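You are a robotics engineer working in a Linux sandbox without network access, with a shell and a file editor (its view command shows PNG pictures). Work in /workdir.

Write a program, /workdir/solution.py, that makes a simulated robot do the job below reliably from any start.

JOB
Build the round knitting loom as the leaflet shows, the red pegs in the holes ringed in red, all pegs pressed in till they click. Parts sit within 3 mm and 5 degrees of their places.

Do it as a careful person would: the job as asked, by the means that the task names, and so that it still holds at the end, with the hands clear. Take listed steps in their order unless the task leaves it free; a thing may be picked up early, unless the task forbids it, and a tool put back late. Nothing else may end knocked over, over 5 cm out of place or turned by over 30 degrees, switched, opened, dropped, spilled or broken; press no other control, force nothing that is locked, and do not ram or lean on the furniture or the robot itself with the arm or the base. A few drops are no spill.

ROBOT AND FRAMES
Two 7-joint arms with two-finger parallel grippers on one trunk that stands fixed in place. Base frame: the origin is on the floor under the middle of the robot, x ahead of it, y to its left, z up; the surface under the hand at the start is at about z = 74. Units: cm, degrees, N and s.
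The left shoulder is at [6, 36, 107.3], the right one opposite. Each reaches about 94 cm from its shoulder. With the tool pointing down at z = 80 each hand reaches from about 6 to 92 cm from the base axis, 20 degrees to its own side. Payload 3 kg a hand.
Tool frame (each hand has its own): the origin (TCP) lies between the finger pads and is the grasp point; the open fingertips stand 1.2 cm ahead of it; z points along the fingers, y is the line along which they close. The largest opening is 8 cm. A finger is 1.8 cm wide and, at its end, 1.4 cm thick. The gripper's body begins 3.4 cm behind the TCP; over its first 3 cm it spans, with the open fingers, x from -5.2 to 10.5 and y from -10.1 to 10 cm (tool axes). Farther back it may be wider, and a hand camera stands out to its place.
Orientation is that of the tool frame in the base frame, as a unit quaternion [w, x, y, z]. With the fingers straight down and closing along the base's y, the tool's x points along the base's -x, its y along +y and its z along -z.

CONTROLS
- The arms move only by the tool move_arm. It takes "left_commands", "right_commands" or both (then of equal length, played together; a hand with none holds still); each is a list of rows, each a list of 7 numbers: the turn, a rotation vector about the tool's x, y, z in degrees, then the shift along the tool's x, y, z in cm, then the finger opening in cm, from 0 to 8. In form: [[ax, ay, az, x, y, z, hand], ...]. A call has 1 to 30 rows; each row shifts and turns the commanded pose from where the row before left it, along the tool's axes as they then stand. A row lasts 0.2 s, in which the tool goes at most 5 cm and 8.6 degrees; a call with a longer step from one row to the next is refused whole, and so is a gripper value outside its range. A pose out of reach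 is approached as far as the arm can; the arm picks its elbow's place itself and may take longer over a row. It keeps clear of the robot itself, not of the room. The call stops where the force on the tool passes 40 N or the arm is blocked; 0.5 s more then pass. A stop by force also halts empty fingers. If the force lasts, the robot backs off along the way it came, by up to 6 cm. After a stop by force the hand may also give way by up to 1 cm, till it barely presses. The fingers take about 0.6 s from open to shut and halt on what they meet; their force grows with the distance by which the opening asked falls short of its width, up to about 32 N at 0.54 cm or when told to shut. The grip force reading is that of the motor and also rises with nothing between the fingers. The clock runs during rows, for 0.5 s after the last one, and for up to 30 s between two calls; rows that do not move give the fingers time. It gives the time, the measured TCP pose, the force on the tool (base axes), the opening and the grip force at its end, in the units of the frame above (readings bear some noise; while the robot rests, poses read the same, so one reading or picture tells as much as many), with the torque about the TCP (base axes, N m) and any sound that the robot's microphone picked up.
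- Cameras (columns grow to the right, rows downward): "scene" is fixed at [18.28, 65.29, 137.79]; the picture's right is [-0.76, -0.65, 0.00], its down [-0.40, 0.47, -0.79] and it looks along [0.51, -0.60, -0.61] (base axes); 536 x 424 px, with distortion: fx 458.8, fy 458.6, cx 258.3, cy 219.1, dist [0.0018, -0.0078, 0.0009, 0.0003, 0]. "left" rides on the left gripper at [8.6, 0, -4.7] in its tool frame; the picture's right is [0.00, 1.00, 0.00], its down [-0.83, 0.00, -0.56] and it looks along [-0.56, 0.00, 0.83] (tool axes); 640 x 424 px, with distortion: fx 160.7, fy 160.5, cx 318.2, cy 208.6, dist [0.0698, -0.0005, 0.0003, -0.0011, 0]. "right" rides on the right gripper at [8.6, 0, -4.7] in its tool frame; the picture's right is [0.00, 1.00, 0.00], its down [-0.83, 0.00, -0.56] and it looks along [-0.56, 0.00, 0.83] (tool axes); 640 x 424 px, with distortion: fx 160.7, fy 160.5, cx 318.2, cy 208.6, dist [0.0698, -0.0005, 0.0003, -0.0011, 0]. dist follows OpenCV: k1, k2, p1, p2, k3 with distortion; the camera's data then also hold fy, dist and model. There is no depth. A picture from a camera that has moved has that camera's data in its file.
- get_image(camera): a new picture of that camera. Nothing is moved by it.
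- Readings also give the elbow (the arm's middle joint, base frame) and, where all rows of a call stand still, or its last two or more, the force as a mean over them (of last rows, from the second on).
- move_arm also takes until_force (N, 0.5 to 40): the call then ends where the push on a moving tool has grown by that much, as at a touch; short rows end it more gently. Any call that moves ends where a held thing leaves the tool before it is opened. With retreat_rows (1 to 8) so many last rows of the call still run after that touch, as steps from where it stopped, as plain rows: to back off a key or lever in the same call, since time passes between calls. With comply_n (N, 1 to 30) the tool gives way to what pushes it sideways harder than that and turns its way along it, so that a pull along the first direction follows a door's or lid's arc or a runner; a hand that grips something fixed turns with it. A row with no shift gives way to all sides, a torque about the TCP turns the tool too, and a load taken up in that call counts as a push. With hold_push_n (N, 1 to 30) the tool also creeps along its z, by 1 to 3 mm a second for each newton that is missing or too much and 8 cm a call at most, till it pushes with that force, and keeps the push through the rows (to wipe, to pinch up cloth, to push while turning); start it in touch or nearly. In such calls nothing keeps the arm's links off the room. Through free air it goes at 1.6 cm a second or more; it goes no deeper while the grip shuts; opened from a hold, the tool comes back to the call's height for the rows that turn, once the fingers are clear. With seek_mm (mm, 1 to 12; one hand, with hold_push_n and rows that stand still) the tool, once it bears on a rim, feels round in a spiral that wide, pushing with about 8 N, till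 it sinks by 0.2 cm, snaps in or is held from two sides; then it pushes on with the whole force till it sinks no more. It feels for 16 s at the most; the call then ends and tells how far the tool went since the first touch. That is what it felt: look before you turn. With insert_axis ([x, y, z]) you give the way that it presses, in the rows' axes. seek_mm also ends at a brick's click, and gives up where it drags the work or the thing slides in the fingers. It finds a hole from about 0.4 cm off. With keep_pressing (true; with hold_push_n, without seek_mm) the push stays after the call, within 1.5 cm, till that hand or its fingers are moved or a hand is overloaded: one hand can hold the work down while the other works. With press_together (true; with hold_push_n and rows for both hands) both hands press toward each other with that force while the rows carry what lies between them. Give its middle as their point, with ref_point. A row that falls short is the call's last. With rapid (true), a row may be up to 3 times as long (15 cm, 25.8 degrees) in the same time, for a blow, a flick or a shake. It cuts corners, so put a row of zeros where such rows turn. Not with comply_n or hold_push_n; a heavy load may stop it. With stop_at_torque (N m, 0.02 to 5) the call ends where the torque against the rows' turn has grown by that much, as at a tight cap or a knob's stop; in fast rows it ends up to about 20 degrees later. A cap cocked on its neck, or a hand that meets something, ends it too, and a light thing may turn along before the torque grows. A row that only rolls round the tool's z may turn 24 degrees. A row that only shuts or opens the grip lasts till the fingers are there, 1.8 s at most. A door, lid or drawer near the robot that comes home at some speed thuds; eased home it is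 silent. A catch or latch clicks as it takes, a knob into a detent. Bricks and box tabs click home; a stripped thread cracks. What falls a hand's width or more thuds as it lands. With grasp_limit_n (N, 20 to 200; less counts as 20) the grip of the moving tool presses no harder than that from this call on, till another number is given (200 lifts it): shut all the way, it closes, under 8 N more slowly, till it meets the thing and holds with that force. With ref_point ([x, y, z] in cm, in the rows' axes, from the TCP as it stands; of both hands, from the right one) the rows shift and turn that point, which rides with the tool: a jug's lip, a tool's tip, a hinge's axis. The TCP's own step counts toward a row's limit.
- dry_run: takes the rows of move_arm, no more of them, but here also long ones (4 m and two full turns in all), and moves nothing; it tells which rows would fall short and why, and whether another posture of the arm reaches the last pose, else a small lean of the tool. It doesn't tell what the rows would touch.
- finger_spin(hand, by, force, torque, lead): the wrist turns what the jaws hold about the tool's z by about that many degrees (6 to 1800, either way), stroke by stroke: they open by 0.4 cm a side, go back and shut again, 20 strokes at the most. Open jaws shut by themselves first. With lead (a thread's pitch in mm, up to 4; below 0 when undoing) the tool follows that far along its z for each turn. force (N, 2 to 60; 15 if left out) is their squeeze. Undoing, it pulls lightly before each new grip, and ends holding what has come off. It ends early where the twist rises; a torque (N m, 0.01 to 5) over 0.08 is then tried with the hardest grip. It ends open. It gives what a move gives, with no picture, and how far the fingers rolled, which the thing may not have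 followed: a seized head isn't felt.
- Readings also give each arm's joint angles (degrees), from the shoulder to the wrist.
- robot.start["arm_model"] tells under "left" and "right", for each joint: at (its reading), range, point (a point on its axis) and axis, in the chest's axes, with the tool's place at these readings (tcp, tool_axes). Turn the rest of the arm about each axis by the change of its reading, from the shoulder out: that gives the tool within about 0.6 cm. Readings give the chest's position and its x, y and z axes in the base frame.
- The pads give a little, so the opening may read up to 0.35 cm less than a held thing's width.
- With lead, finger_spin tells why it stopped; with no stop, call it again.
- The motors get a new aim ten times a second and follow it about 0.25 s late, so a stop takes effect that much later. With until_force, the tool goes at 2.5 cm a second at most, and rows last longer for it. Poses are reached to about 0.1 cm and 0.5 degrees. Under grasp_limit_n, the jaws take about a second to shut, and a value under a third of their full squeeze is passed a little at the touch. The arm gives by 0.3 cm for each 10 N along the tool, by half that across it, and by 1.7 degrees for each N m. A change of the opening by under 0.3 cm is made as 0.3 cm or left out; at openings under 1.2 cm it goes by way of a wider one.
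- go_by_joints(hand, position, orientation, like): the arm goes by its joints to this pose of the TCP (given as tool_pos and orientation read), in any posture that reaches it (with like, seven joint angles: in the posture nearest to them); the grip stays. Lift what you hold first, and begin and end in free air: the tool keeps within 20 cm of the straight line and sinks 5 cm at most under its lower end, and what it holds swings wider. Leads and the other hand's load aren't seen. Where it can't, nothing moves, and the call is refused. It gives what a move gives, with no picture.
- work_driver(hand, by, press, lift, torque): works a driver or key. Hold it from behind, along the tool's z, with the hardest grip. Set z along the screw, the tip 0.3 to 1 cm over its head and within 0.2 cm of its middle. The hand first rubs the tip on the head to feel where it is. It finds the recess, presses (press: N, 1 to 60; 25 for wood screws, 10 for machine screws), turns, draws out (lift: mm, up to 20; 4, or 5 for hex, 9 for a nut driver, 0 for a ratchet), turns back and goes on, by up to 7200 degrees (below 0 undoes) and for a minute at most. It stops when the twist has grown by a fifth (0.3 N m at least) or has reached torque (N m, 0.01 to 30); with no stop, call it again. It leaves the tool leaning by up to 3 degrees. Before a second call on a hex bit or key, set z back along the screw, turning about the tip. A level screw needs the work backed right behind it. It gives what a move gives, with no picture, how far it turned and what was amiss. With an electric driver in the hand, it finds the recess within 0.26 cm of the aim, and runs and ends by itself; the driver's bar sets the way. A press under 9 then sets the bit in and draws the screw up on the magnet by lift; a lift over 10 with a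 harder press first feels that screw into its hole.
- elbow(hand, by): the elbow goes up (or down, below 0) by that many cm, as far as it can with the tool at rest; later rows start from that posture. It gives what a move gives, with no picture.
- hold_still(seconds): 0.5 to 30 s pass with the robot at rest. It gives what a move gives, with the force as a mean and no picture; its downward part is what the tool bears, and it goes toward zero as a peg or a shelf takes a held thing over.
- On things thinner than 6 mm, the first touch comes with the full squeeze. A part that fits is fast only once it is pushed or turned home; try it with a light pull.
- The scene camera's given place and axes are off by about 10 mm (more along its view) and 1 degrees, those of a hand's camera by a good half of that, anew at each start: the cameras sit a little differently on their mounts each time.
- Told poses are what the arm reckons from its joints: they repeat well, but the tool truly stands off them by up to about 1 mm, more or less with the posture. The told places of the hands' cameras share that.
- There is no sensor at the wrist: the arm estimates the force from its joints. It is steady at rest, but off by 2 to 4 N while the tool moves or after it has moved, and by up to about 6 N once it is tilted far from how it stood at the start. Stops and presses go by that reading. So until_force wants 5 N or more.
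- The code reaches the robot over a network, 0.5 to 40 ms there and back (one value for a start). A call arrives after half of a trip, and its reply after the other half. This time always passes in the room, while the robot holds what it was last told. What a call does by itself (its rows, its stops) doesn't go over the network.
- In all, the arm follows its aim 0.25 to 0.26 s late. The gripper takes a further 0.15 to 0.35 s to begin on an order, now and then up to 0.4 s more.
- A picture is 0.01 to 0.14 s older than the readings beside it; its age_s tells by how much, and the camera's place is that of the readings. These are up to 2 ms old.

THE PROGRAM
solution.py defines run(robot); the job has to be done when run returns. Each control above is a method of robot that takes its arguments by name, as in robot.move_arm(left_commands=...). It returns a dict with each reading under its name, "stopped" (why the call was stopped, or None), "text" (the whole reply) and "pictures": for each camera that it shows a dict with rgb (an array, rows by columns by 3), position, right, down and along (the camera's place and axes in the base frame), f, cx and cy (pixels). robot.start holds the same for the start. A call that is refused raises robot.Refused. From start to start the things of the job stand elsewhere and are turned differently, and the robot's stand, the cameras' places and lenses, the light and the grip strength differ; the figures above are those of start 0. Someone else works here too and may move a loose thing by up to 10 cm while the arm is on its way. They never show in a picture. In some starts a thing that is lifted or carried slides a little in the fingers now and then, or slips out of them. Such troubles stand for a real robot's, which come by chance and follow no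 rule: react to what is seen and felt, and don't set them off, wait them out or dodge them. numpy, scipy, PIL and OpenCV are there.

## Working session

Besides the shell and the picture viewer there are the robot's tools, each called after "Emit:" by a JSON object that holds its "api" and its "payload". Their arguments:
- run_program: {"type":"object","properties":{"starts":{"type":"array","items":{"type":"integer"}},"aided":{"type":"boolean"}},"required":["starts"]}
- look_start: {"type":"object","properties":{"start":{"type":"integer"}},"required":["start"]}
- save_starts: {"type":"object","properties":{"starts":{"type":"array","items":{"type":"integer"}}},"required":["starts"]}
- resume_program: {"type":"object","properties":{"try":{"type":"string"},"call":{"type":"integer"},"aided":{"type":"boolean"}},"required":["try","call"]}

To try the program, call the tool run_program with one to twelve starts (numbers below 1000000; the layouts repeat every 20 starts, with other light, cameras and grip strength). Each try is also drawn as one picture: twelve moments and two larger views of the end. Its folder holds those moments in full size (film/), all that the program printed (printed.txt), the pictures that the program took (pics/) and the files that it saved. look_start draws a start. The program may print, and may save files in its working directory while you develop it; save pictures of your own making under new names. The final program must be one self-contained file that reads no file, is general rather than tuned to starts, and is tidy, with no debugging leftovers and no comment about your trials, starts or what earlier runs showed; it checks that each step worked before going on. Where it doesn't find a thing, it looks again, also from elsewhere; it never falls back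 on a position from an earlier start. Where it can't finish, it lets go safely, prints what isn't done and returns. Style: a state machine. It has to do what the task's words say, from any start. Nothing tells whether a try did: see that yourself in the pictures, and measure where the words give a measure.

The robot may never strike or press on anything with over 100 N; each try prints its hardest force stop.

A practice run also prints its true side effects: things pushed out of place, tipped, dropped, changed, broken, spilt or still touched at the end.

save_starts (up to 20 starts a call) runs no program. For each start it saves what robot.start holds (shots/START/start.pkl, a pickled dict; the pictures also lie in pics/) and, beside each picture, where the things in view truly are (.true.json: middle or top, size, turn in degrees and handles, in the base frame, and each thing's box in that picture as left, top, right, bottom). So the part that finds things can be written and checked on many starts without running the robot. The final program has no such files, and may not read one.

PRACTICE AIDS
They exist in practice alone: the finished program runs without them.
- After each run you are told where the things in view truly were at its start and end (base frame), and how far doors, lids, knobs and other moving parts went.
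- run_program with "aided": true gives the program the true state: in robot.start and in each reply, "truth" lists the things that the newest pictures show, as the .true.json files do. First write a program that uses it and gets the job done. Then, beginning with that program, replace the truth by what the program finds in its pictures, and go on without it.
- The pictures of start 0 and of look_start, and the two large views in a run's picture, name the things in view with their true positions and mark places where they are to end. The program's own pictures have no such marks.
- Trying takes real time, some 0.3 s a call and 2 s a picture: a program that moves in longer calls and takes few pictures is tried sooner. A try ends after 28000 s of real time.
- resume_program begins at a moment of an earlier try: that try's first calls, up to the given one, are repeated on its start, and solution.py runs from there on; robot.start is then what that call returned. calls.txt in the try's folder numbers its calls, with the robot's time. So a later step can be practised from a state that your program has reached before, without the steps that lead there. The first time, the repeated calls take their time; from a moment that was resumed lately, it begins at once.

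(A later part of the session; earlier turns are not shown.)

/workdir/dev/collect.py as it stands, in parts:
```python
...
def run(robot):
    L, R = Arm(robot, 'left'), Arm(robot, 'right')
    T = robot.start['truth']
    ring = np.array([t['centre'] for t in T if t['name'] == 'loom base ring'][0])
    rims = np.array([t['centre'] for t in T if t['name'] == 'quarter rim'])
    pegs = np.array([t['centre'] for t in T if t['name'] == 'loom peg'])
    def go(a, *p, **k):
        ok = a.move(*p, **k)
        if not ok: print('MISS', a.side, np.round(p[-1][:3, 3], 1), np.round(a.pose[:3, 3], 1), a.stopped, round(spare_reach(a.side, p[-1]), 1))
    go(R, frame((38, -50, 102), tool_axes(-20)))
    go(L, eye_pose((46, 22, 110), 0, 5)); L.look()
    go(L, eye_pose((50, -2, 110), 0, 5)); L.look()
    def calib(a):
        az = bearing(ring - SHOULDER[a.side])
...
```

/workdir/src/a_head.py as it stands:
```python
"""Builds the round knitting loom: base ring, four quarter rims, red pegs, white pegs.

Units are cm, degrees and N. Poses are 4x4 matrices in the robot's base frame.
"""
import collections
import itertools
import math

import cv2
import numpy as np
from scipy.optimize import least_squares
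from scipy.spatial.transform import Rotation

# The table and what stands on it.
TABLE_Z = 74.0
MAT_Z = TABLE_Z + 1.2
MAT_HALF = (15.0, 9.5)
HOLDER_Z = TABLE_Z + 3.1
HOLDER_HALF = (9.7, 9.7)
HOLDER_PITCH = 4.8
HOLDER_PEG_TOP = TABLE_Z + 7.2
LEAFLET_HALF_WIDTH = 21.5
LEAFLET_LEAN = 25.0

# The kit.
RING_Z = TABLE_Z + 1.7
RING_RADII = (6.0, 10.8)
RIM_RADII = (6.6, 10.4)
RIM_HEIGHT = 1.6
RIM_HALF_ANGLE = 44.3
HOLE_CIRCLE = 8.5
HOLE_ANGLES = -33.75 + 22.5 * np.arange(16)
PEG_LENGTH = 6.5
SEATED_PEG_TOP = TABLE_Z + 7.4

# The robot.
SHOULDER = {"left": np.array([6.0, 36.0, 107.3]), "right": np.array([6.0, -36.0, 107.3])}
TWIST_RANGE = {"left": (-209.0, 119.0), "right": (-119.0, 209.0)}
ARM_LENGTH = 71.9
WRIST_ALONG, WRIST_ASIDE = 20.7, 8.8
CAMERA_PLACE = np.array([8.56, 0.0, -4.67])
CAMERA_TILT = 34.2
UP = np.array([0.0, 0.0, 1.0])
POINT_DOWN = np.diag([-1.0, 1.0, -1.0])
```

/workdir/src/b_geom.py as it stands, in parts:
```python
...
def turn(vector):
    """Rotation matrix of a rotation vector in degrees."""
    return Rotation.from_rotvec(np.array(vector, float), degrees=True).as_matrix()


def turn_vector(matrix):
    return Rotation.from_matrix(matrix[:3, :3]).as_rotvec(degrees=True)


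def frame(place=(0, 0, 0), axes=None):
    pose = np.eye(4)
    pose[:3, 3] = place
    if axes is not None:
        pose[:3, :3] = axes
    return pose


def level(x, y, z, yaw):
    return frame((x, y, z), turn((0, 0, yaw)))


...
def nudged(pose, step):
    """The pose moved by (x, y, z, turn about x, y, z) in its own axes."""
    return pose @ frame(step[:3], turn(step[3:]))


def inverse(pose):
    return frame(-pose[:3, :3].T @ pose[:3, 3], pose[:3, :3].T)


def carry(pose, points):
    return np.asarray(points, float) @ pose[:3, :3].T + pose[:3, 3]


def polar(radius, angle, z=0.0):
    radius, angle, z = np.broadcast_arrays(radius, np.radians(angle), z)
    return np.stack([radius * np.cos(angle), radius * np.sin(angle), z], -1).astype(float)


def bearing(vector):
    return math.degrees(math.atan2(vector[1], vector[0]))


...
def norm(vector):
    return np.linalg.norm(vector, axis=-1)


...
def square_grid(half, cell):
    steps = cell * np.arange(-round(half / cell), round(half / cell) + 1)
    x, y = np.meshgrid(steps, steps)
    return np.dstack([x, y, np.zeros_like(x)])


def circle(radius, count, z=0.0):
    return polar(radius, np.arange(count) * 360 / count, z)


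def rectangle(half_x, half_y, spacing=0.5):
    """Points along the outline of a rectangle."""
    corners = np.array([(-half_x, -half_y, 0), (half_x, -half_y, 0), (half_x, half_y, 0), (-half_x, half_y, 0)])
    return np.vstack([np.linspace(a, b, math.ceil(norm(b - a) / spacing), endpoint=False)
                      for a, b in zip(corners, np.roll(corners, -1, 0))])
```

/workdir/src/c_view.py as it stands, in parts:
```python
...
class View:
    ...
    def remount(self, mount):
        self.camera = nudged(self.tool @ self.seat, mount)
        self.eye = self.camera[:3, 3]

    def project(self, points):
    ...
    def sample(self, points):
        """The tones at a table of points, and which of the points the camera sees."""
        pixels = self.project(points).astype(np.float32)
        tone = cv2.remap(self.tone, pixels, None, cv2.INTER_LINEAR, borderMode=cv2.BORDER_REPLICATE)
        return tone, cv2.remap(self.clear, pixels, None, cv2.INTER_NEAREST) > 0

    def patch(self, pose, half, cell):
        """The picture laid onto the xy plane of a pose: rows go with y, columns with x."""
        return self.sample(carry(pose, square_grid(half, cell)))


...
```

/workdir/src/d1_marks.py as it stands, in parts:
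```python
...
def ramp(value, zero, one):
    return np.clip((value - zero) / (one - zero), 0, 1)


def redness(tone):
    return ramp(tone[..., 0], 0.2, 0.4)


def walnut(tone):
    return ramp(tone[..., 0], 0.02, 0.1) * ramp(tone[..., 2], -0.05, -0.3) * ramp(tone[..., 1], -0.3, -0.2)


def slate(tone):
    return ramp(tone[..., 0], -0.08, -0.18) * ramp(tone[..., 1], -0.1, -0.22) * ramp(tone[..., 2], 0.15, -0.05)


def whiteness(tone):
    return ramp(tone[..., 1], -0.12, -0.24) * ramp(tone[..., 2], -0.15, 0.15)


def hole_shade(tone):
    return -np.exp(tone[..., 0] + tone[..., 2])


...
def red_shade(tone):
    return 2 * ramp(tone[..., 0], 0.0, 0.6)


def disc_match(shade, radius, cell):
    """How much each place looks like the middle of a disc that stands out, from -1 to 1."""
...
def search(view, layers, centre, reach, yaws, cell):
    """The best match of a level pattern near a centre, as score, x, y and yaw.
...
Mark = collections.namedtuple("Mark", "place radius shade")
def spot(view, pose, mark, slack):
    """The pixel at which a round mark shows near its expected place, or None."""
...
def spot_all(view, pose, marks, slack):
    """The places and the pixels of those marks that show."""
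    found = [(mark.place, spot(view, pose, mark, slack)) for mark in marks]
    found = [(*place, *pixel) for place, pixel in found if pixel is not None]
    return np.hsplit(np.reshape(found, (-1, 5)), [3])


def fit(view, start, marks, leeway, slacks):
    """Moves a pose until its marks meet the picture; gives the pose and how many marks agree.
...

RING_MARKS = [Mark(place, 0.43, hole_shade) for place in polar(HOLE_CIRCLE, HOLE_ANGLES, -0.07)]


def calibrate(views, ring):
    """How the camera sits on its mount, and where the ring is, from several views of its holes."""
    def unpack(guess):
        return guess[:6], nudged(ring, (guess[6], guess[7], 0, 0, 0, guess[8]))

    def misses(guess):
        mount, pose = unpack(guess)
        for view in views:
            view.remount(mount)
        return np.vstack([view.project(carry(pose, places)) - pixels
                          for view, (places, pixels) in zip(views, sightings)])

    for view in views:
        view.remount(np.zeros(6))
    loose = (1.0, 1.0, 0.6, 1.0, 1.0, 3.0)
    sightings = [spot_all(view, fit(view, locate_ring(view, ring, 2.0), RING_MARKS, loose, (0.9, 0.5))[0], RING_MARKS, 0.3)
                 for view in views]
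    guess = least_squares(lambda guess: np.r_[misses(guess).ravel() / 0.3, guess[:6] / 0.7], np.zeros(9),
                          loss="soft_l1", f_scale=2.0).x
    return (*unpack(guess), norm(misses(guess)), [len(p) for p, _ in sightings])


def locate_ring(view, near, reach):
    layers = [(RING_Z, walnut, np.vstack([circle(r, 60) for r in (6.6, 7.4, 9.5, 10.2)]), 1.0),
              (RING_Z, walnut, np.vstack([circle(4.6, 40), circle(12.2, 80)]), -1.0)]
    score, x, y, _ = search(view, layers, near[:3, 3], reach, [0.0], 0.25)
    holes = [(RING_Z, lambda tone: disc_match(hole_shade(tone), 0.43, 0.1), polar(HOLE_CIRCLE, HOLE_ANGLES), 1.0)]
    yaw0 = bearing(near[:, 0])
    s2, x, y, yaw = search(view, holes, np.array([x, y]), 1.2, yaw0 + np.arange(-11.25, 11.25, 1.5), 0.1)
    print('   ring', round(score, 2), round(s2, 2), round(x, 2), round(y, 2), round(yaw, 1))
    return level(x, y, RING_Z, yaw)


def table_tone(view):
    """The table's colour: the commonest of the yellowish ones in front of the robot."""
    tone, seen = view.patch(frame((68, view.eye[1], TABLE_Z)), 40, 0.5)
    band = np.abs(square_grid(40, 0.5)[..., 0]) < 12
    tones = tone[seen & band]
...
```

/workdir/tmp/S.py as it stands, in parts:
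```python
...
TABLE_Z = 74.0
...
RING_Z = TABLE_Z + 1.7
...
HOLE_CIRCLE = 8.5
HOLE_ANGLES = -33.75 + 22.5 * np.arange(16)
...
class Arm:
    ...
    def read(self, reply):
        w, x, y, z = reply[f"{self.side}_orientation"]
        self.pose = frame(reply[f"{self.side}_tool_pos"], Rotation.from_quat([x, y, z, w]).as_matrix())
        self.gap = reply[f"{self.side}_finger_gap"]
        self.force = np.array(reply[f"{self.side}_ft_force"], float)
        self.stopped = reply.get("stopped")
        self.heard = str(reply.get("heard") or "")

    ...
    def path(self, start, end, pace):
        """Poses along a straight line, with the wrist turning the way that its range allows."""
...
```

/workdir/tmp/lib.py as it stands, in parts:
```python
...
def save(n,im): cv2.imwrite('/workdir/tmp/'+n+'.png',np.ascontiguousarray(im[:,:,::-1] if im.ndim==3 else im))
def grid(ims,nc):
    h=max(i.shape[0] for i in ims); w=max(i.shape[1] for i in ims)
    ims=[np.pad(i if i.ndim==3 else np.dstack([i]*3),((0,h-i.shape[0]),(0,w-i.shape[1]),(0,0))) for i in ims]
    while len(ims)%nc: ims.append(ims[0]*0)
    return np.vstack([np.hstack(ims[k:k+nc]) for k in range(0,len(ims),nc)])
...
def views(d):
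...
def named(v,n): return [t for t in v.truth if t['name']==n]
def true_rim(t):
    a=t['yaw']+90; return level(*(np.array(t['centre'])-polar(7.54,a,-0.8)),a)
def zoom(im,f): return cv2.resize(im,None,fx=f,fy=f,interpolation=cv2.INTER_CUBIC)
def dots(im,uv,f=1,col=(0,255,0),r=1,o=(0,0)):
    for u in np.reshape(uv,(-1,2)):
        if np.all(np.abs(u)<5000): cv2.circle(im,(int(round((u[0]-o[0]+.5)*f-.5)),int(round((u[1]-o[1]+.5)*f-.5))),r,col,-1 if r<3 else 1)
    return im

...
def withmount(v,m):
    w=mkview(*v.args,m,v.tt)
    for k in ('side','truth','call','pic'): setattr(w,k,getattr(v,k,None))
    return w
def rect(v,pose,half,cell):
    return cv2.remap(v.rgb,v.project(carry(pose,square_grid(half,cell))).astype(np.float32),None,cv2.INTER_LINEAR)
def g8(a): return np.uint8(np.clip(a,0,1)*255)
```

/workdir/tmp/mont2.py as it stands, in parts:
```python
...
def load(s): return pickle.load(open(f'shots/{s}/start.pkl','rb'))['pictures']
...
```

View /workdir/tmp/o.png

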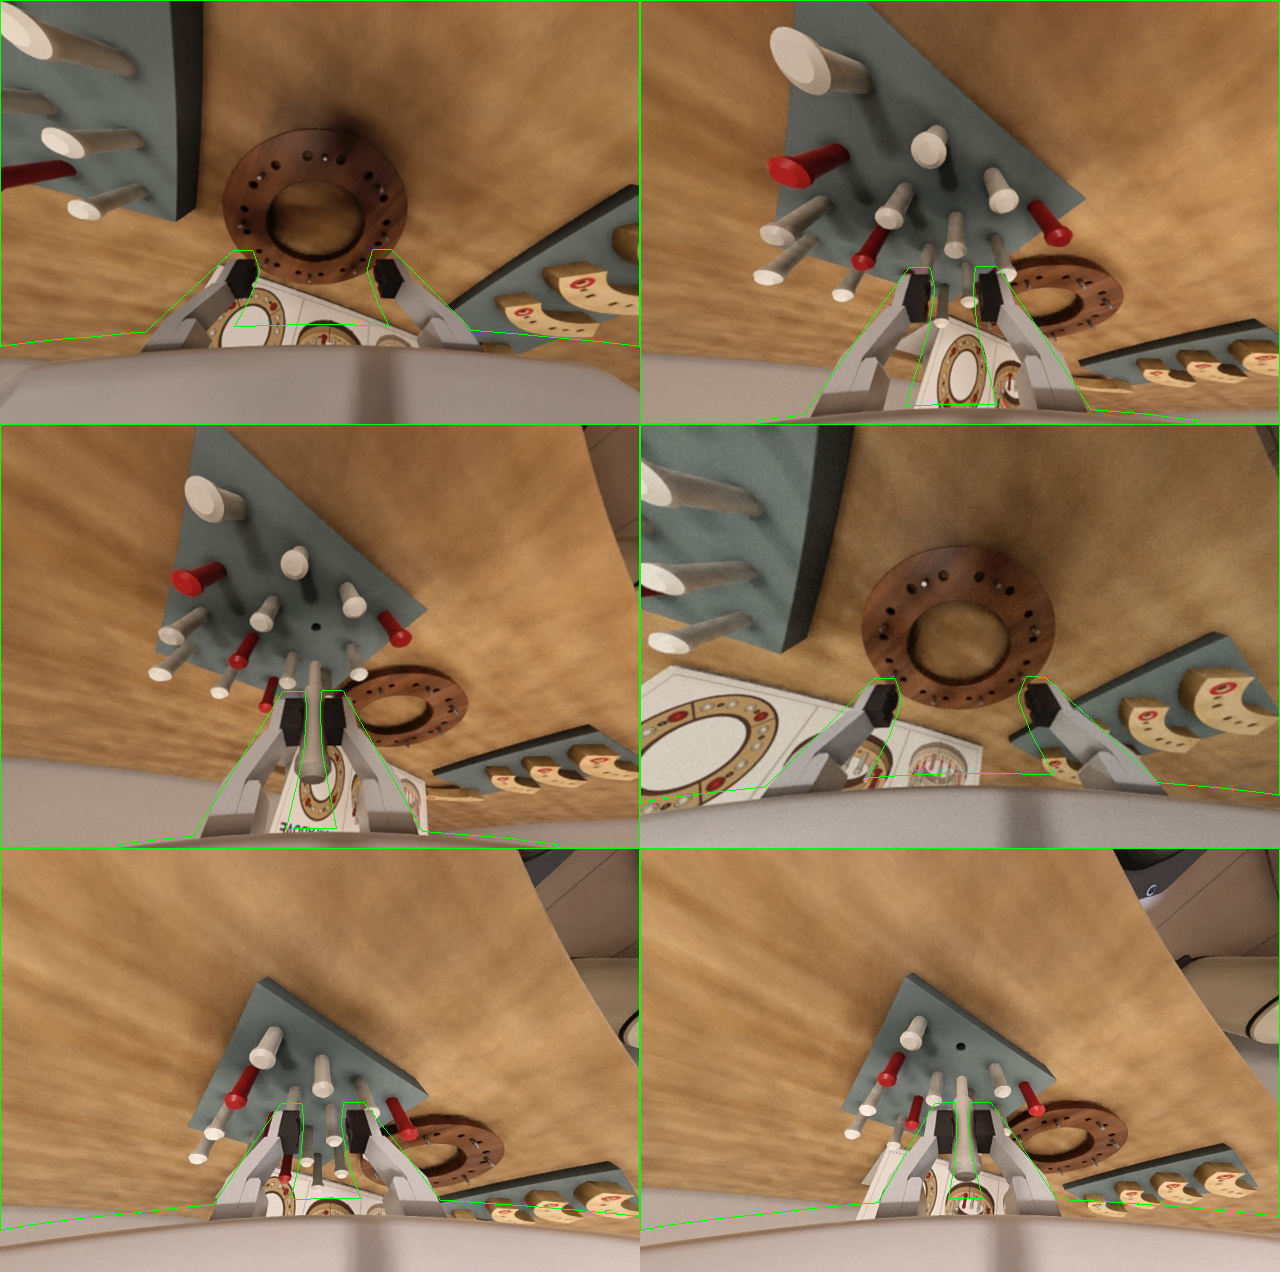

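```bash
cd /workdir && python - <<'E'
s=open('src/d1_marks.py').read()
i=s.index('RING_MARKS = ')
open('src/d1_marks.py','w').write(s[:i].rstrip()+'\n')
open('src/d2_things.py','w').write('''

RING_MARKS = [Mark(place, 0.43, hole_shade) for place in polar(HOLE_CIRCLE, HOLE_ANGLES, -0.07)]


def table_tone(view):
    """The table's colour: the commonest of the yellowish ones in front of the robot."""
    tone, seen = view.patch(frame((68, view.eye[1], TABLE_Z)), 40, 0.5)
    band = np.abs(square_grid(40, 0.5)[..., 0]) < 12
    tones = tone[seen & band]
    return np.median(tones[tones[:, 1] > np.percentile(tones[:, 1], 85) - 0.12], axis=0)


def find_ring(view, near, reach):
    """Roughly where the bare base ring is, by its dark wood, or None."""
    layers = [(RING_Z, walnut, np.vstack([circle(r, 60) for r in (6.6, 7.4, 9.5, 10.2)]), 1.0),
              (RING_Z, walnut, np.vstack([circle(4.4, 40), circle(12.6, 80)]), -1.0)]
    score, x, y, _ = search(view, layers, near, reach, [0.0], 0.25)
    print('   ring', round(score, 2), x, y)
    return np.array([x, y, RING_Z]) if score > 0.25 else None


def hole_evidence(tone, cell=0.1):
    return cv2.dilate(disc_match(hole_shade(tone), 0.42, cell), np.ones((3, 3), np.uint8))


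def sight_ring(view, near, yaw):
    """The ring's holes in a picture from a camera whose mount is not known yet."""
    centre = find_ring(view, near, 4.0)
    if centre is None:
        return None
    matches = []
    for rise in np.arange(-2.0, 2.1, 0.5):
        lifted = centre + (view.eye - centre) * rise / (view.eye[2] - RING_Z)
        layers = [(lifted[2], hole_evidence, polar(HOLE_CIRCLE, HOLE_ANGLES), 1.0)]
        matches.append((*search(view, layers, lifted, 1.3, yaw + np.arange(-11.25, 11.25, 1.5), 0.1), lifted[2]))
    _, x, y, yaw, z = max(matches)
    pose, agreeing = fit(view, level(x, y, z, yaw), RING_MARKS, (1, 1, 1, 1.5, 1.5, 3), (0.6, 0.4))
    print('   sight', np.round(max(matches), 2), agreeing)
    return pose if agreeing >= 8 else None


def calibrate(views, poses):
    """How a camera sits on its mount and where the ring is, or None if the views disagree."""
    sightings = [spot_all(view, pose, RING_MARKS, 0.3) for view, pose in zip(views, poses)]
    start = level(*poses[0][:2, 3], RING_Z, bearing(poses[0][:, 0]))

    def ring_of(guess):
        return nudged(start, (guess[6], guess[7], 0, 0, 0, guess[8]))

    def misses(guess):
        for view in views:
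            view.remount(guess[:6])
        return np.vstack([view.project(carry(ring_of(guess), places)) - pixels
                          for view, (places, pixels) in zip(views, sightings)])

    guess = least_squares(lambda guess: np.r_[misses(guess).ravel() / 0.3, guess[:6] / 0.7], np.zeros(9),
                          loss="soft_l1", f_scale=2.0).x
    print('   calib', np.round(guess[:6], 2), np.round(np.percentile(norm(misses(guess)), [50, 80, 100]), 2))
    return (guess[:6], ring_of(guess)) if np.percentile(norm(misses(guess)), 80) < 0.8 else None
''')
E
cd tmp && cat >> lib.py <<'E'
def calviews(run):
    f=f'/workdir/runs/{run}/mounts.pkl'
    V=views(run)
    if not os.path.exists(f):
        M={}
        for h,idx in (('left',(2,3,4)),('right',(7,8,9))):
            c=find_ring(V[idx[0]],np.array([65,5,0.]),25); yaw=0; P=[]
            for i in idx: P.append(sight_ring(V[i],c,yaw)); yaw=bearing(P[0][:,0])
            M[h]=calibrate([V[i] for i in idx],P)
        pickle.dump(M,open(f,'wb'))
    M=pickle.load(open(f,'rb'))
    return [withmount(v,M[v.side][0]) for v in V],M
def ruled(im,c,half,cell,step=5):
    im=im.copy()
    for k in range(-200,200,step):
        p=int(round((k-c[0]+half)/cell)); q=int(round((k-c[1]+half)/cell))
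        cv2.line(im,(p,0),(p,6),(0,255,0)); cv2.line(im,(0,q),(6,q),(0,255,0))
        if k%10==0: cv2.putText(im,str(k),(p-8,18),0,0.35,(0,255,0)); cv2.putText(im,str(k),(8,q+4),0,0.35,(0,255,0))
    return im
E
cat > t.py <<'E'
from lib import *
ims=[]
for run in ('008_start21','008_start23'):
    V,M=calviews(run); t=named(V[0],'loom base ring')[0]; print(t['centre'],t['yaw'],[m[1][:3,3] for m in M.values()])
    v=V[1]; c=(75,8,74); half=50; cell=0.25
    ims.append(ruled(rect(v,frame(c),half,cell),c,half,cell))
    tone,seen=v.patch(frame(c),half,cell)
    ims.append(np.dstack([g8(walnut(tone)*seen),g8(whiteness(tone)*seen),g8(slate(tone)*seen)]))
    c=(72,32,75.2); half=20; cell=0.1
    ims.append(ruled(rect(V[5],frame(c),half,cell),c,half,cell))
save('o',grid(ims,3))
E
python t.py
```

```text
   ring 0.53 70.25 -6.75
   ring 0.53 70.25 -6.75
   sight [ 0.9  71.14 -6.57 -2.25 74.2 ] 16
   ring 0.5 70.0 -7.25
   sight [ 0.9  71.6  -6.15 -2.53 74.2 ] 15
   ring 0.53 70.25 -6.0
   sight [ 0.91 70.54 -7.07 -2.53 74.2 ] 16
   calib [ 0.32 -0.04 -1.35 -0.19 -0.33  0.01] [0.26 0.42 0.67]
   ring 0.5 71.75 -6.0
   ring 0.5 71.75 -6.0
   sight [ 0.85 71.25 -6.4  -0.75 75.7 ] 14
   ring 0.77 71.0 -6.5
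   sight [ 0.9  71.06 -6.26 -2.23 76.2 ] 14
   ring 0.68 71.0 -6.25
   sight [ 0.79 71.   -6.85 -2.23 75.7 ] 14
   calib [ 0.34 -0.33  0.17  0.22 -0.12  0.65] [0.21 0.42 0.82]
[70.8, -6.3, 75.4] 178.0 [array([70.82, -6.35, 75.7 ]), array([70.8 , -6.33, 75.7 ])]
   ring 0.61 77.25 2.75
   ring 0.61 77.25 2.75
   sight [  0.9   77.78   2.59 -11.25  74.7 ] 15
   ring 0.52 76.75 1.75
   sight [  0.9   77.71   2.34 -10.77  75.2 ] 16
   ring 0.51 77.0 2.75
   sight [  0.92  78.     2.5  -10.77  75.2 ] 15
   calib [-0.08  0.1  -0.46 -0.6  -0.05  0.65] [0.24 0.4  0.57]
   ring 0.48 77.25 1.75
   ring 0.48 77.25 1.75
   sight [  0.69  77.81   2.37 -11.25  75.2 ] 12
   ring 0.67 77.75 2.25
   sight [  0.93  77.69   2.52 -12.43  75.2 ] 15
   ring 0.6 77.5 2.5
   sight [  0.93  78.1    2.32 -10.93  75.2 ] 15
   calib [-0.39  0.12 -0.54  0.23  0.72  0.48] [0.21 0.32 0.79]
[77.9, 2.4, 75.4] -12.0 [array([77.91,  2.36, 75.7 ]), array([77.85,  2.33, 75.7 ])]
```

View /workdir/tmp/o.png

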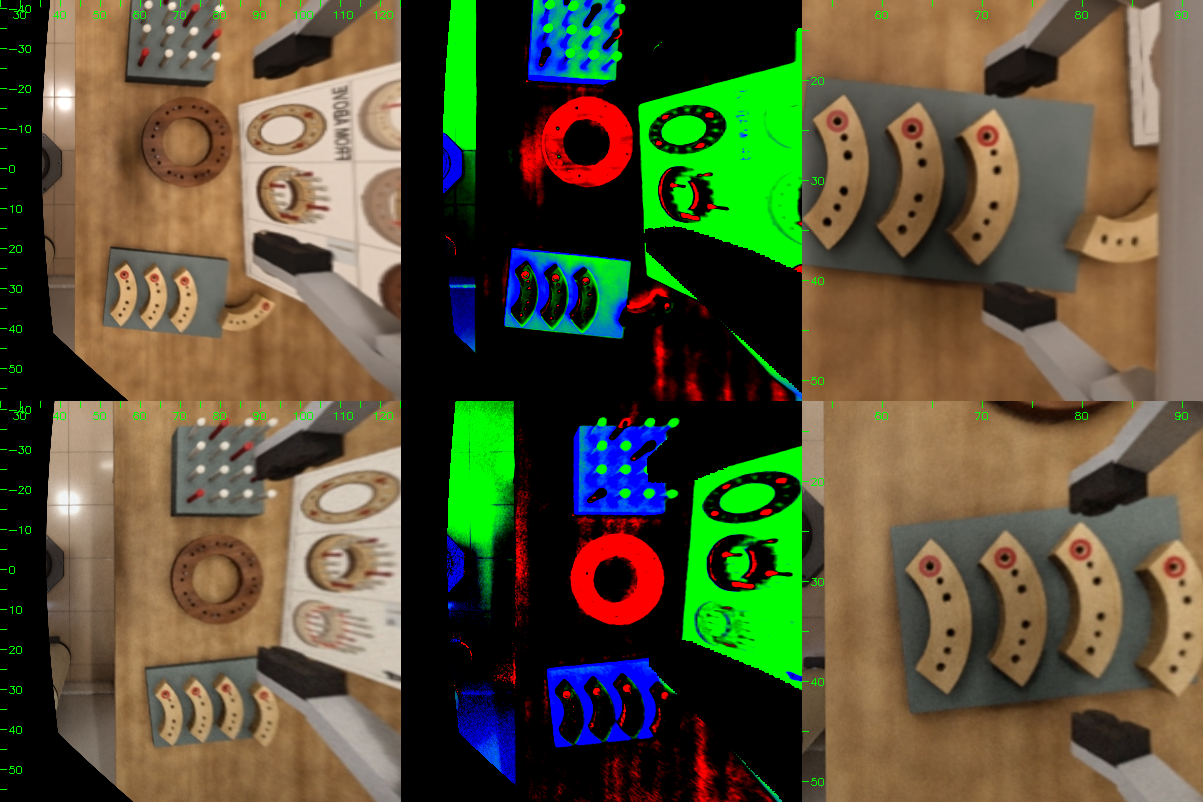

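```bash
cd /workdir && python - <<'E'
s=open('src/d1_marks.py').read()
s=s.replace('''    return ramp(tone[..., 0], -0.08, -0.18) * ramp(tone[..., 1], -0.1, -0.22) * ramp(tone[..., 2], 0.15, -0.05)''','''    return ramp(tone[..., 0], -0.1, -0.18) * ramp(tone[..., 1], -0.1, -0.22) * ramp(tone[..., 2], 0.45, 0.15)''')
open('src/d1_marks.py','w').write(s)
E
cat >> src/d2_things.py <<'E'


def grain_vote(view, ring):
    """Above zero if the wood's grain runs along the ring's x or y axis, below if between them."""
    cell = 0.1
    tone, seen = view.patch(ring, RING_RADII[1], cell)
    grid = square_grid(RING_RADII[1], cell)
    shade = tone[..., 2] + tone[..., 0] / 2
    plain = seen & (np.abs(norm(grid) - np.mean(RING_RADII)) < 2.0)
    for place in polar(HOLE_CIRCLE, HOLE_ANGLES):
        plain &= norm(grid - place) > 0.8
    eye = carry(inverse(ring), view.eye)
    for foot in polar(HOLE_CIRCLE, 22.5 + 45 * np.arange(8)):
        for share in (0.0, 0.5, 1.0):
            plain &= norm(grid - foot - share * (foot - eye) * (1, 1, 0) * 1.2 / (eye[2] - 1.2)) > 0.65
    weight = np.float32(plain)
    smooth = [cv2.GaussianBlur(shade * weight, (0, 0), sigma) / (cv2.GaussianBlur(weight, (0, 0), sigma) + 1e-6)
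              for sigma in (0.8, 5.0)]
    streaks = np.clip(smooth[0] - smooth[1], -0.1, 0.1) * weight
    kinship = []
    for steps in ([(k, 0) for k in range(5, 14)], [(0, k) for k in range(5, 14)],
                  [(k, k) for k in range(4, 10)], [(k, -k) for k in range(4, 10)]):
        kinship.append(sum(np.sum(streaks * np.roll(streaks, step, (0, 1))) for step in steps)
                       / sum(np.sum(streaks ** 2 * np.roll(weight, step, (0, 1))) for step in steps))
    return np.array(kinship)


def find_table_edge(view):
    """The x of the table's front edge: the farthest line along which the colour steps."""
    xs, ys = np.arange(32, 64, 0.25), view.eye[1] + np.arange(-45, 45, 1.0)
    tone, seen = view.sample(np.dstack([*np.meshgrid(xs, ys), np.full((len(ys), len(xs)), TABLE_Z)]))
    tone = cv2.blur(tone, (3, 3)) * (2.0, 2.0, 1.0)
    step = np.where(seen[:, 6:] & seen[:, :-6], norm(tone[:, 6:] - tone[:, :-6]), np.nan)
    usable = np.isfinite(step).sum(0) > 25
    step = np.array([np.nanpercentile(column, 30) if good else 0.0 for column, good in zip(step.T, usable)])
    last = np.flatnonzero(step >= min(0.15, step.max()))[-1]
    first = max(last - 7, 0)
    print('   edge', np.round(step.max(), 2), np.round(step[first:last + 1].max(), 2), np.round(step[last + 3:].max(initial=0), 2))
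    return xs[3 + first + step[first:last + 1].argmax()]


def find_slab(view, half, height, near, reach):
    """The pose of a slate-coloured rectangle, or None."""
    layers = [(height, slate, rectangle(half[0] - 0.8, half[1] - 0.8), 1.0),
              (height, slate, rectangle(half[0] + 0.8, half[1] + 0.8), -0.5),
              (height, slate, rectangle(half[0] + 3.0, half[1] + 3.0), -0.5)]
    score, x, y, yaw = search(view, layers, near, reach, np.arange(-44, 45, 2.0), 0.4)
    print('   slab', round(score, 2))
    return level(x, y, height, yaw) if score > 0.3 else None


def find_leaflet(view):
    """The middle of the leaflet's lower edge, with x pointing behind it, or None."""
    def line(x, first, last):
        return np.linspace((x, first, 0), (x, last, 0), 60)

    width = LEAFLET_HALF_WIDTH
    ends = np.vstack([line(1.0, width + 1, width + 3), line(1.0, -width - 3, -width - 1)])
    layers = [(TABLE_Z, whiteness, np.vstack([line(x, 0.5 - width, width - 0.5) for x in (0.8, 1.6)]), 1.0),
              (TABLE_Z, whiteness, np.vstack([line(x, -width, width) for x in (-0.8, -1.6)]), -0.8),
              (TABLE_Z, whiteness, ends, -0.2)]
    score, x, y, yaw = search(view, layers, np.array([96.0, 5.0]), 20, np.arange(-24, 25, 1.5), 0.4)
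    print('   leaflet', round(score, 2))
    return level(x, y, TABLE_Z, yaw) if score > 0.3 else None


RIM_MARKS = [Mark(polar(HOLE_CIRCLE, angle) - (HOLE_CIRCLE, 0, 0), radius, hole_shade) for angle, radius in
             [(-33.75, 0.41), (-22.5, 0.33), (-11.25, 0.41), (11.25, 0.41), (22.5, 0.33), (33.75, 0.41)]]


def find_rims(view, near, reach):
    """The poses of the rims that show near a place, each told by its red ring and its row of holes."""
    cell, plane = 0.1, frame((*near[:2], MAT_Z + 1.2))
    tone, seen = view.patch(plane, reach + 11, cell)
    holes = np.pad(hole_evidence(tone) * seen, 1)
    red = cv2.morphologyEx(np.uint8(seen & (cv2.blur(tone[..., 0], (3, 3)) > 0.27)), cv2.MORPH_CLOSE, np.ones((7, 7)))
    _, _, boxes, middles = cv2.connectedComponentsWithStats(red)
    grid = np.array(list(itertools.product(np.arange(0, 360, 1.5), np.arange(-28, 29, 7.0), (-20.0, 0.0, 20.0))))
    axes = Rotation.from_euler("ZXY", grid, degrees=True).as_matrix()
    offsets = np.einsum("nij,kj->nki", axes, [mark.place - RIM_MARKS[0].place for mark in RIM_MARKS[1:]])
    rims = []
    for (_, _, width, depth, area), middle in zip(boxes[1:], middles[1:]):
        middle = carry(plane, (*(cell * (middle - len(red) // 2)), 0.0))
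        if not (100 < area < 600 and max(width, depth) < 34 and norm(middle - near) < reach + 5):
            continue
        guesses = []
        for height in np.arange(TABLE_Z + 1.6, MAT_Z + 4.0, 0.6):
            origin = middle + (view.eye - middle) * (height - middle[2]) / (view.eye[2] - middle[2])
            rays = origin + offsets - view.eye
            flat = view.eye[:2] + rays[..., :2] * (middle[2] - view.eye[2]) / rays[..., 2:]
            cells = np.clip(np.round((flat - near[:2]) / cell).astype(int) + len(holes) // 2, 0, len(holes) - 1)
            score = holes[cells[..., 1], cells[..., 0]].mean(1) - 0.003 * norm(grid[:, 1:])
            lowest = height + np.minimum(offsets[..., 2].min(1), 0)
            score[np.abs(lowest - TABLE_Z - 2.6) > 1.1] = -1
            guesses.append((score.max(), frame(origin, axes[score.argmax()]) @ frame(-RIM_MARKS[0].place)))
        score, guess = max(guesses, key=lambda entry: entry[0])
        rim, agreeing = fit(view, guess, RIM_MARKS, (0.5, 0.5, 0.5, 5, 5, 3), (0.45, 0.3))
        print('   rim', area, np.round(middle[:2], 1), round(score, 2), agreeing)
        if score > 0.4 and agreeing >= 5:
            rims.append(rim)
    return rims
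E
sed -i 's/^MAT_HALF = .*/MAT_HALF = (14.5, 9.5)/; s/^LEAFLET_HALF_WIDTH = .*/LEAFLET_HALF_WIDTH = 21.0/' src/a_head.py
cd tmp && cat > t.py <<'E'
from lib import *
import time
ims=[]
for run in ('008_start21','008_start23'):
    V,M=calviews(run); t=named(V[0],'loom base ring')[0]
    for i in (2,3,4,7,8,9): print('grain',grain_vote(V[i],level(*M[V[i].side][1][:3,3],t['yaw'])))
    for v in V[:2]:
        t0=time.time()
        e=find_table_edge(v); mat=find_slab(v,MAT_HALF,MAT_Z,np.array([70,38.]),22); ho=find_slab(v,HOLDER_HALF,HOLDER_Z,np.array([70,-25.]),22); lf=find_leaflet(v)
        print(e,time.time()-t0)
        im=v.rgb.copy()
        dots(im,v.project(np.linspace((e,-40,74),(e,60,74),60)))
        if mat is not None: dots(im,v.project(carry(mat,rectangle(*MAT_HALF,2))))
        if ho is not None: dots(im,v.project(carry(ho,rectangle(*HOLDER_HALF,2))))
        if lf is not None:
            for h in (0,10,20,30):
                dots(im,v.project(carry(lf,np.linspace((h*np.sin(np.radians(25)),-21,h*np.cos(np.radians(25))),(h*np.sin(np.radians(25)),21,h*np.cos(np.radians(25))),12))),col=(0,0,255))
        ims.append(im)
    T=[true_rim(t)@frame((8.5,0,0)) for t in named(V[5],'quarter rim')]
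    for v in V[5:7]:
        t0=time.time()
        for r in find_rims(v,np.array([74,35,76.]),20):
            k=min(T,key=lambda k:norm(k[:3,3]-r[:3,3])); d=inverse(k)@r
            print(r[:3,3],d[:3,3],turn_vector(d))
        print(time.time()-t0)
save('o',grid(ims,2))
E
python t.py
```

```text
grain [-0.16  0.6  -0.15 -0.1 ]
grain [-0.13  0.55 -0.08 -0.17]
grain [-0.04  0.48 -0.12 -0.07]
grain [-0.24  0.62 -0.16 -0.11]
grain [-0.11  0.51 -0.13 -0.06]
grain [-0.12  0.57 -0.14 -0.08]
   edge 0.51 0.51 0.09
   slab 0.98
   slab 0.76
   leaflet 0.77
43.5 0.19054222106933594
   edge 0.43 0.15 0.1
   slab 0.97
   slab 0.82
   leaflet 0.86
61.0 0.17819595336914062
   rim 313 [55.5 24.6] 0.95 6
   rim 352 [62.7 25.3] 0.93 6
   rim 335 [69.7 25.9] 0.92 6
[56.45 29.44 76.67] [-0.    0.04 -0.13] [-1.36 -0.41 -0.15]
[63.45 30.11 76.57] [-0.01  0.01 -0.23] [-1.14  0.47 -0.8 ]
[70.37 30.81 76.73] [ 0.02  0.01 -0.07] [ 0.16 -2.27 -0.13]
0.24815011024475098
   rim 346 [62.4 25.3] 0.94 6
   rim 254 [69.4 25.9] 0.94 6
   rim 289 [88.9 32.7] 0.9 6
[63.42 30.08 76.6 ] [-0.03 -0.01 -0.2 ] [ 0.    1.16 -0.15]
[70.4  30.79 76.65] [ 0.05 -0.01 -0.15] [ 0.43 -0.25 -0.2 ]
[85.61 35.56 75.63] [ 0.17 -0.38 -0.67] [ 3.48 -0.4  -0.57]
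0.21225309371948242
grain [-0.21  0.48 -0.16 -0.12]
grain [-0.18  0.48 -0.13 -0.11]
grain [-0.12  0.41 -0.1  -0.08]
grain [-0.26  0.55 -0.2  -0.13]
grain [-0.2   0.56 -0.2  -0.13]
grain [-0.13  0.5  -0.11 -0.09]
   edge 0.49 0.49 0.09
   slab 0.81
   slab 0.76
   leaflet 0.52
53.75 0.16793584823608398
   edge 0.53 0.53 0.14
   slab 0.69
   slab 0.77
   leaflet 0.98
53.25 0.16995930671691895
   rim 321 [78.9 27.2] 0.92 6
   rim 350 [71.9 28. ] 0.93 6
   rim 333 [64.8 28.8] 0.94 6
   rim 313 [87.8 28.8] 0.91 6
[80.6  31.8  76.72] [-0.05 -0.11 -0.08] [ 0.1  -1.96 -0.1 ]
[73.62 32.54 76.67] [-0.03 -0.06 -0.13] [-0.08 -0.51 -0.08]
[66.65 33.31 76.64] [-0.01  0.01 -0.16] [ 0.28  0.07 -0.05]
[88.7  33.59 76.82] [-0.06 -0.11  0.02] [ 0.42 -2.82  0.04]
0.23431038856506348
   rim 346 [78.8 27.3] 0.93 6
   rim 230 [71.7 28. ] 0.93 6
   rim 331 [64.6 28.8] 0.94 6
   rim 346 [87.6 28.9] 0.91 6
[80.58 31.85 76.72] [-0.06 -0.05 -0.08] [-0.01 -1.03 -0.28]
[73.63 32.61 76.66] [-0.02  0.   -0.14] [ 0.3   0.12 -0.13]
[66.66 33.37 76.6 ] [-0.    0.07 -0.2 ] [ 0.12  0.07 -0.11]
[88.71 33.65 76.78] [-0.05 -0.05 -0.02] [ 0.22 -3.43  0.04]
0.25134825706481934
```

View /workdir/tmp/o.png

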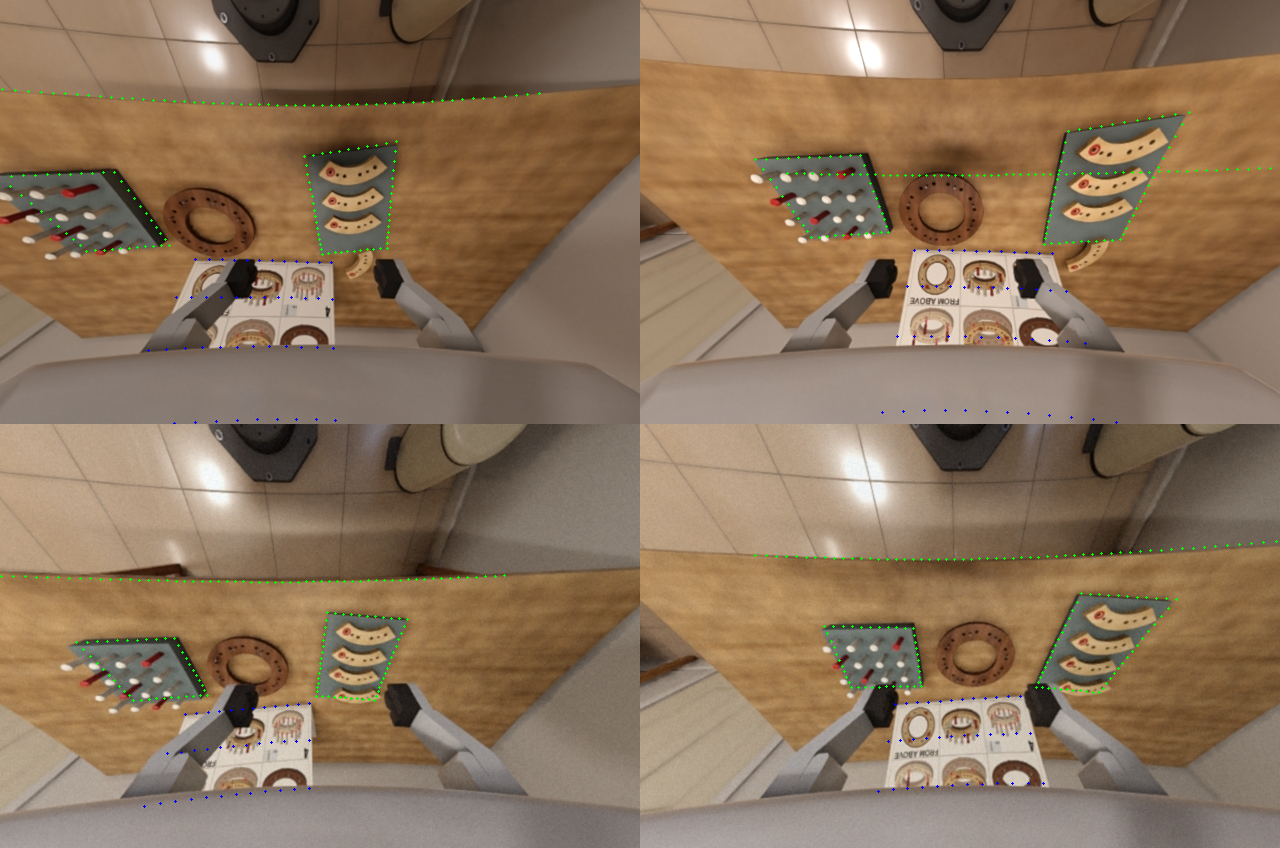

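```bash
cd /workdir && python - <<'E'
s=open('src/d1_marks.py').read()
s=s.replace('''    return 2 * ramp(tone[..., 0], 0.0, 0.6)''','''    return 0.5 + np.exp(tone[..., 2]) * np.maximum(np.expm1(tone[..., 0]), 0)''')
open('src/d1_marks.py','w').write(s)
s=open('src/d2_things.py').read()
s=s.replace("Mark(polar(HOLE_CIRCLE, angle) - (HOLE_CIRCLE, 0, 0), radius","Mark(polar(HOLE_CIRCLE, angle, -0.12) - (HOLE_CIRCLE, 0, 0), radius")
open('src/d2_things.py','w').write(s)
E
cd tmp && cat > t.py <<'E'
from lib import *
ims=[]
for run in ('008_start21','008_start23'):
    V,M=calviews(run)
    for i in (10,11,13):
        v=V[i]; P=np.array([t['centre'] for t in named(v,'loom peg') if t['centre'][2]<78.2])
        for dz,r in ((-0.15,0.75),(-0.3,0.8)):
            E=[]
            for p in P:
                m=[Mark(np.array([0,0,dz]),r,sh) for sh in (white_shade,red_shade)]
                pose=frame((p[0],p[1],81.2))
                tone,_=v.sample(carry(pose,circle(0.3,8,dz))[None]); red=redness(tone).mean()>0.5
                px=spot(v,pose,m[int(red)],0.6)
                if px is None: continue
                f=lambda q:v.project(carry(pose,(q[0],q[1],dz)))-px
                q=least_squares(f,np.zeros(2)).x
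                d=(p-v.eye)[:2]; ob=norm(d)/(v.eye[2]-81.2); d/=norm(d)
                E.append((red,ob,q@d,np.cross(d,q)))
            E=np.array(E,float); print(run,i,dz,len(E),'/',len(P),'rad',E[:,2].mean().round(2),E[:,2].std().round(2),'tan',E[:,3].mean().round(2),E[:,3].std().round(2))
            if dz==-0.3: print(E[np.argsort(E[:,1])][:,:3].T)
    for i in (13,14):
        v=V[i]; t=[t for t in named(v,'loom peg') if t['centre'][2]>79][0]
        print(carry(inverse(v.tool),t['centre']),t['tilt'])
        pose=v.tool@frame((0,0,1.25),turn((0,90,0))@turn((0,0,90)))
        im=rect(v,pose,4.5,0.02)[:,125:-125].copy()
        for z in range(-3,6): y=int((4.5+ (z-1.25)*(pose[:3,1]@v.tool[:3,2]))/0.02); cv2.line(im,(0,y),(8,y),(0,255,0)); cv2.putText(im,str(z),(10,y+4),0,0.4,(0,255,0))
        ims.append(zoom(im,1.6))
save('o',grid(ims,4))
E
python t.py 2>&1 | grep -v Deprec
```

```text
  E.append((red,ob,q@d,np.cross(d,q)))
008_start21 10 -0.15 11 / 11 rad -0.12 0.08 tan -0.0 0.04
008_start21 10 -0.3 11 / 11 rad -0.06 0.06 tan -0.0 0.04
[[ 0.    0.    0.    1.    0.    0.    1.    0.    1.    0.    0.  ]
 [ 0.13  0.17  0.21  0.35  0.36  0.42  0.45  0.53  0.67  0.69  0.74]
 [ 0.06 -0.08 -0.01 -0.06 -0.03 -0.13 -0.13 -0.08 -0.12 -0.13  0.01]]
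008_start21 11 -0.15 7 / 11 rad -0.21 0.14 tan 0.01 0.04
008_start21 11 -0.3 7 / 11 rad -0.02 0.19 tan 0.01 0.04
[[ 0.    0.    0.    1.    1.    0.    0.  ]
 [ 0.33  0.73  1.18  1.34  1.63  2.28  2.61]
 [-0.12 -0.1  -0.07 -0.12 -0.13 -0.03  0.43]]
008_start21 13 -0.15 7 / 10 rad -0.19 0.05 tan 0.0 0.02
008_start21 13 -0.3 7 / 10 rad -0.05 0.05 tan 0.0 0.02
[[ 0.    0.    1.    0.    1.    0.    0.  ]
 [ 0.25  0.55  1.    1.22  1.22  1.31  1.7 ]
 [-0.08 -0.09 -0.08  0.01 -0.12 -0.   -0.01]]
[-0.01  0.05  1.28] 0
[ 0.04 -0.05  1.21] 0
008_start23 10 -0.15 9 / 11 rad -0.2 0.08 tan -0.15 0.04
008_start23 10 -0.3 8 / 11 rad -0.09 0.06 tan -0.15 0.04
[[ 1.    0.    0.    0.    0.    0.    0.    1.  ]
 [ 0.33  0.44  0.63  0.68  0.69  0.94  0.95  1.1 ]
 [-0.06 -0.13 -0.   -0.18 -0.08 -0.02 -0.11 -0.17]]
008_start23 11 -0.15 3 / 11 rad -0.31 0.02 tan 0.01 0.04
008_start23 11 -0.3 3 / 11 rad -0.04 0.09 tan 0.01 0.02
[[ 0.    1.    0.  ]
 [ 1.06  2.    2.7 ]
 [-0.15 -0.04  0.06]]
008_start23 13 -0.15 4 / 10 rad -0.27 0.11 tan -0.01 0.07
008_start23 13 -0.3 4 / 10 rad -0.04 0.07 tan -0.01 0.06
[[ 0.    1.    1.    0.  ]
 [ 1.16  1.55  1.63  2.06]
 [-0.01  0.05 -0.16 -0.06]]
[ 0.05 -0.02  1.28] 0
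[ 0.05 -0.01  1.28] 0
```

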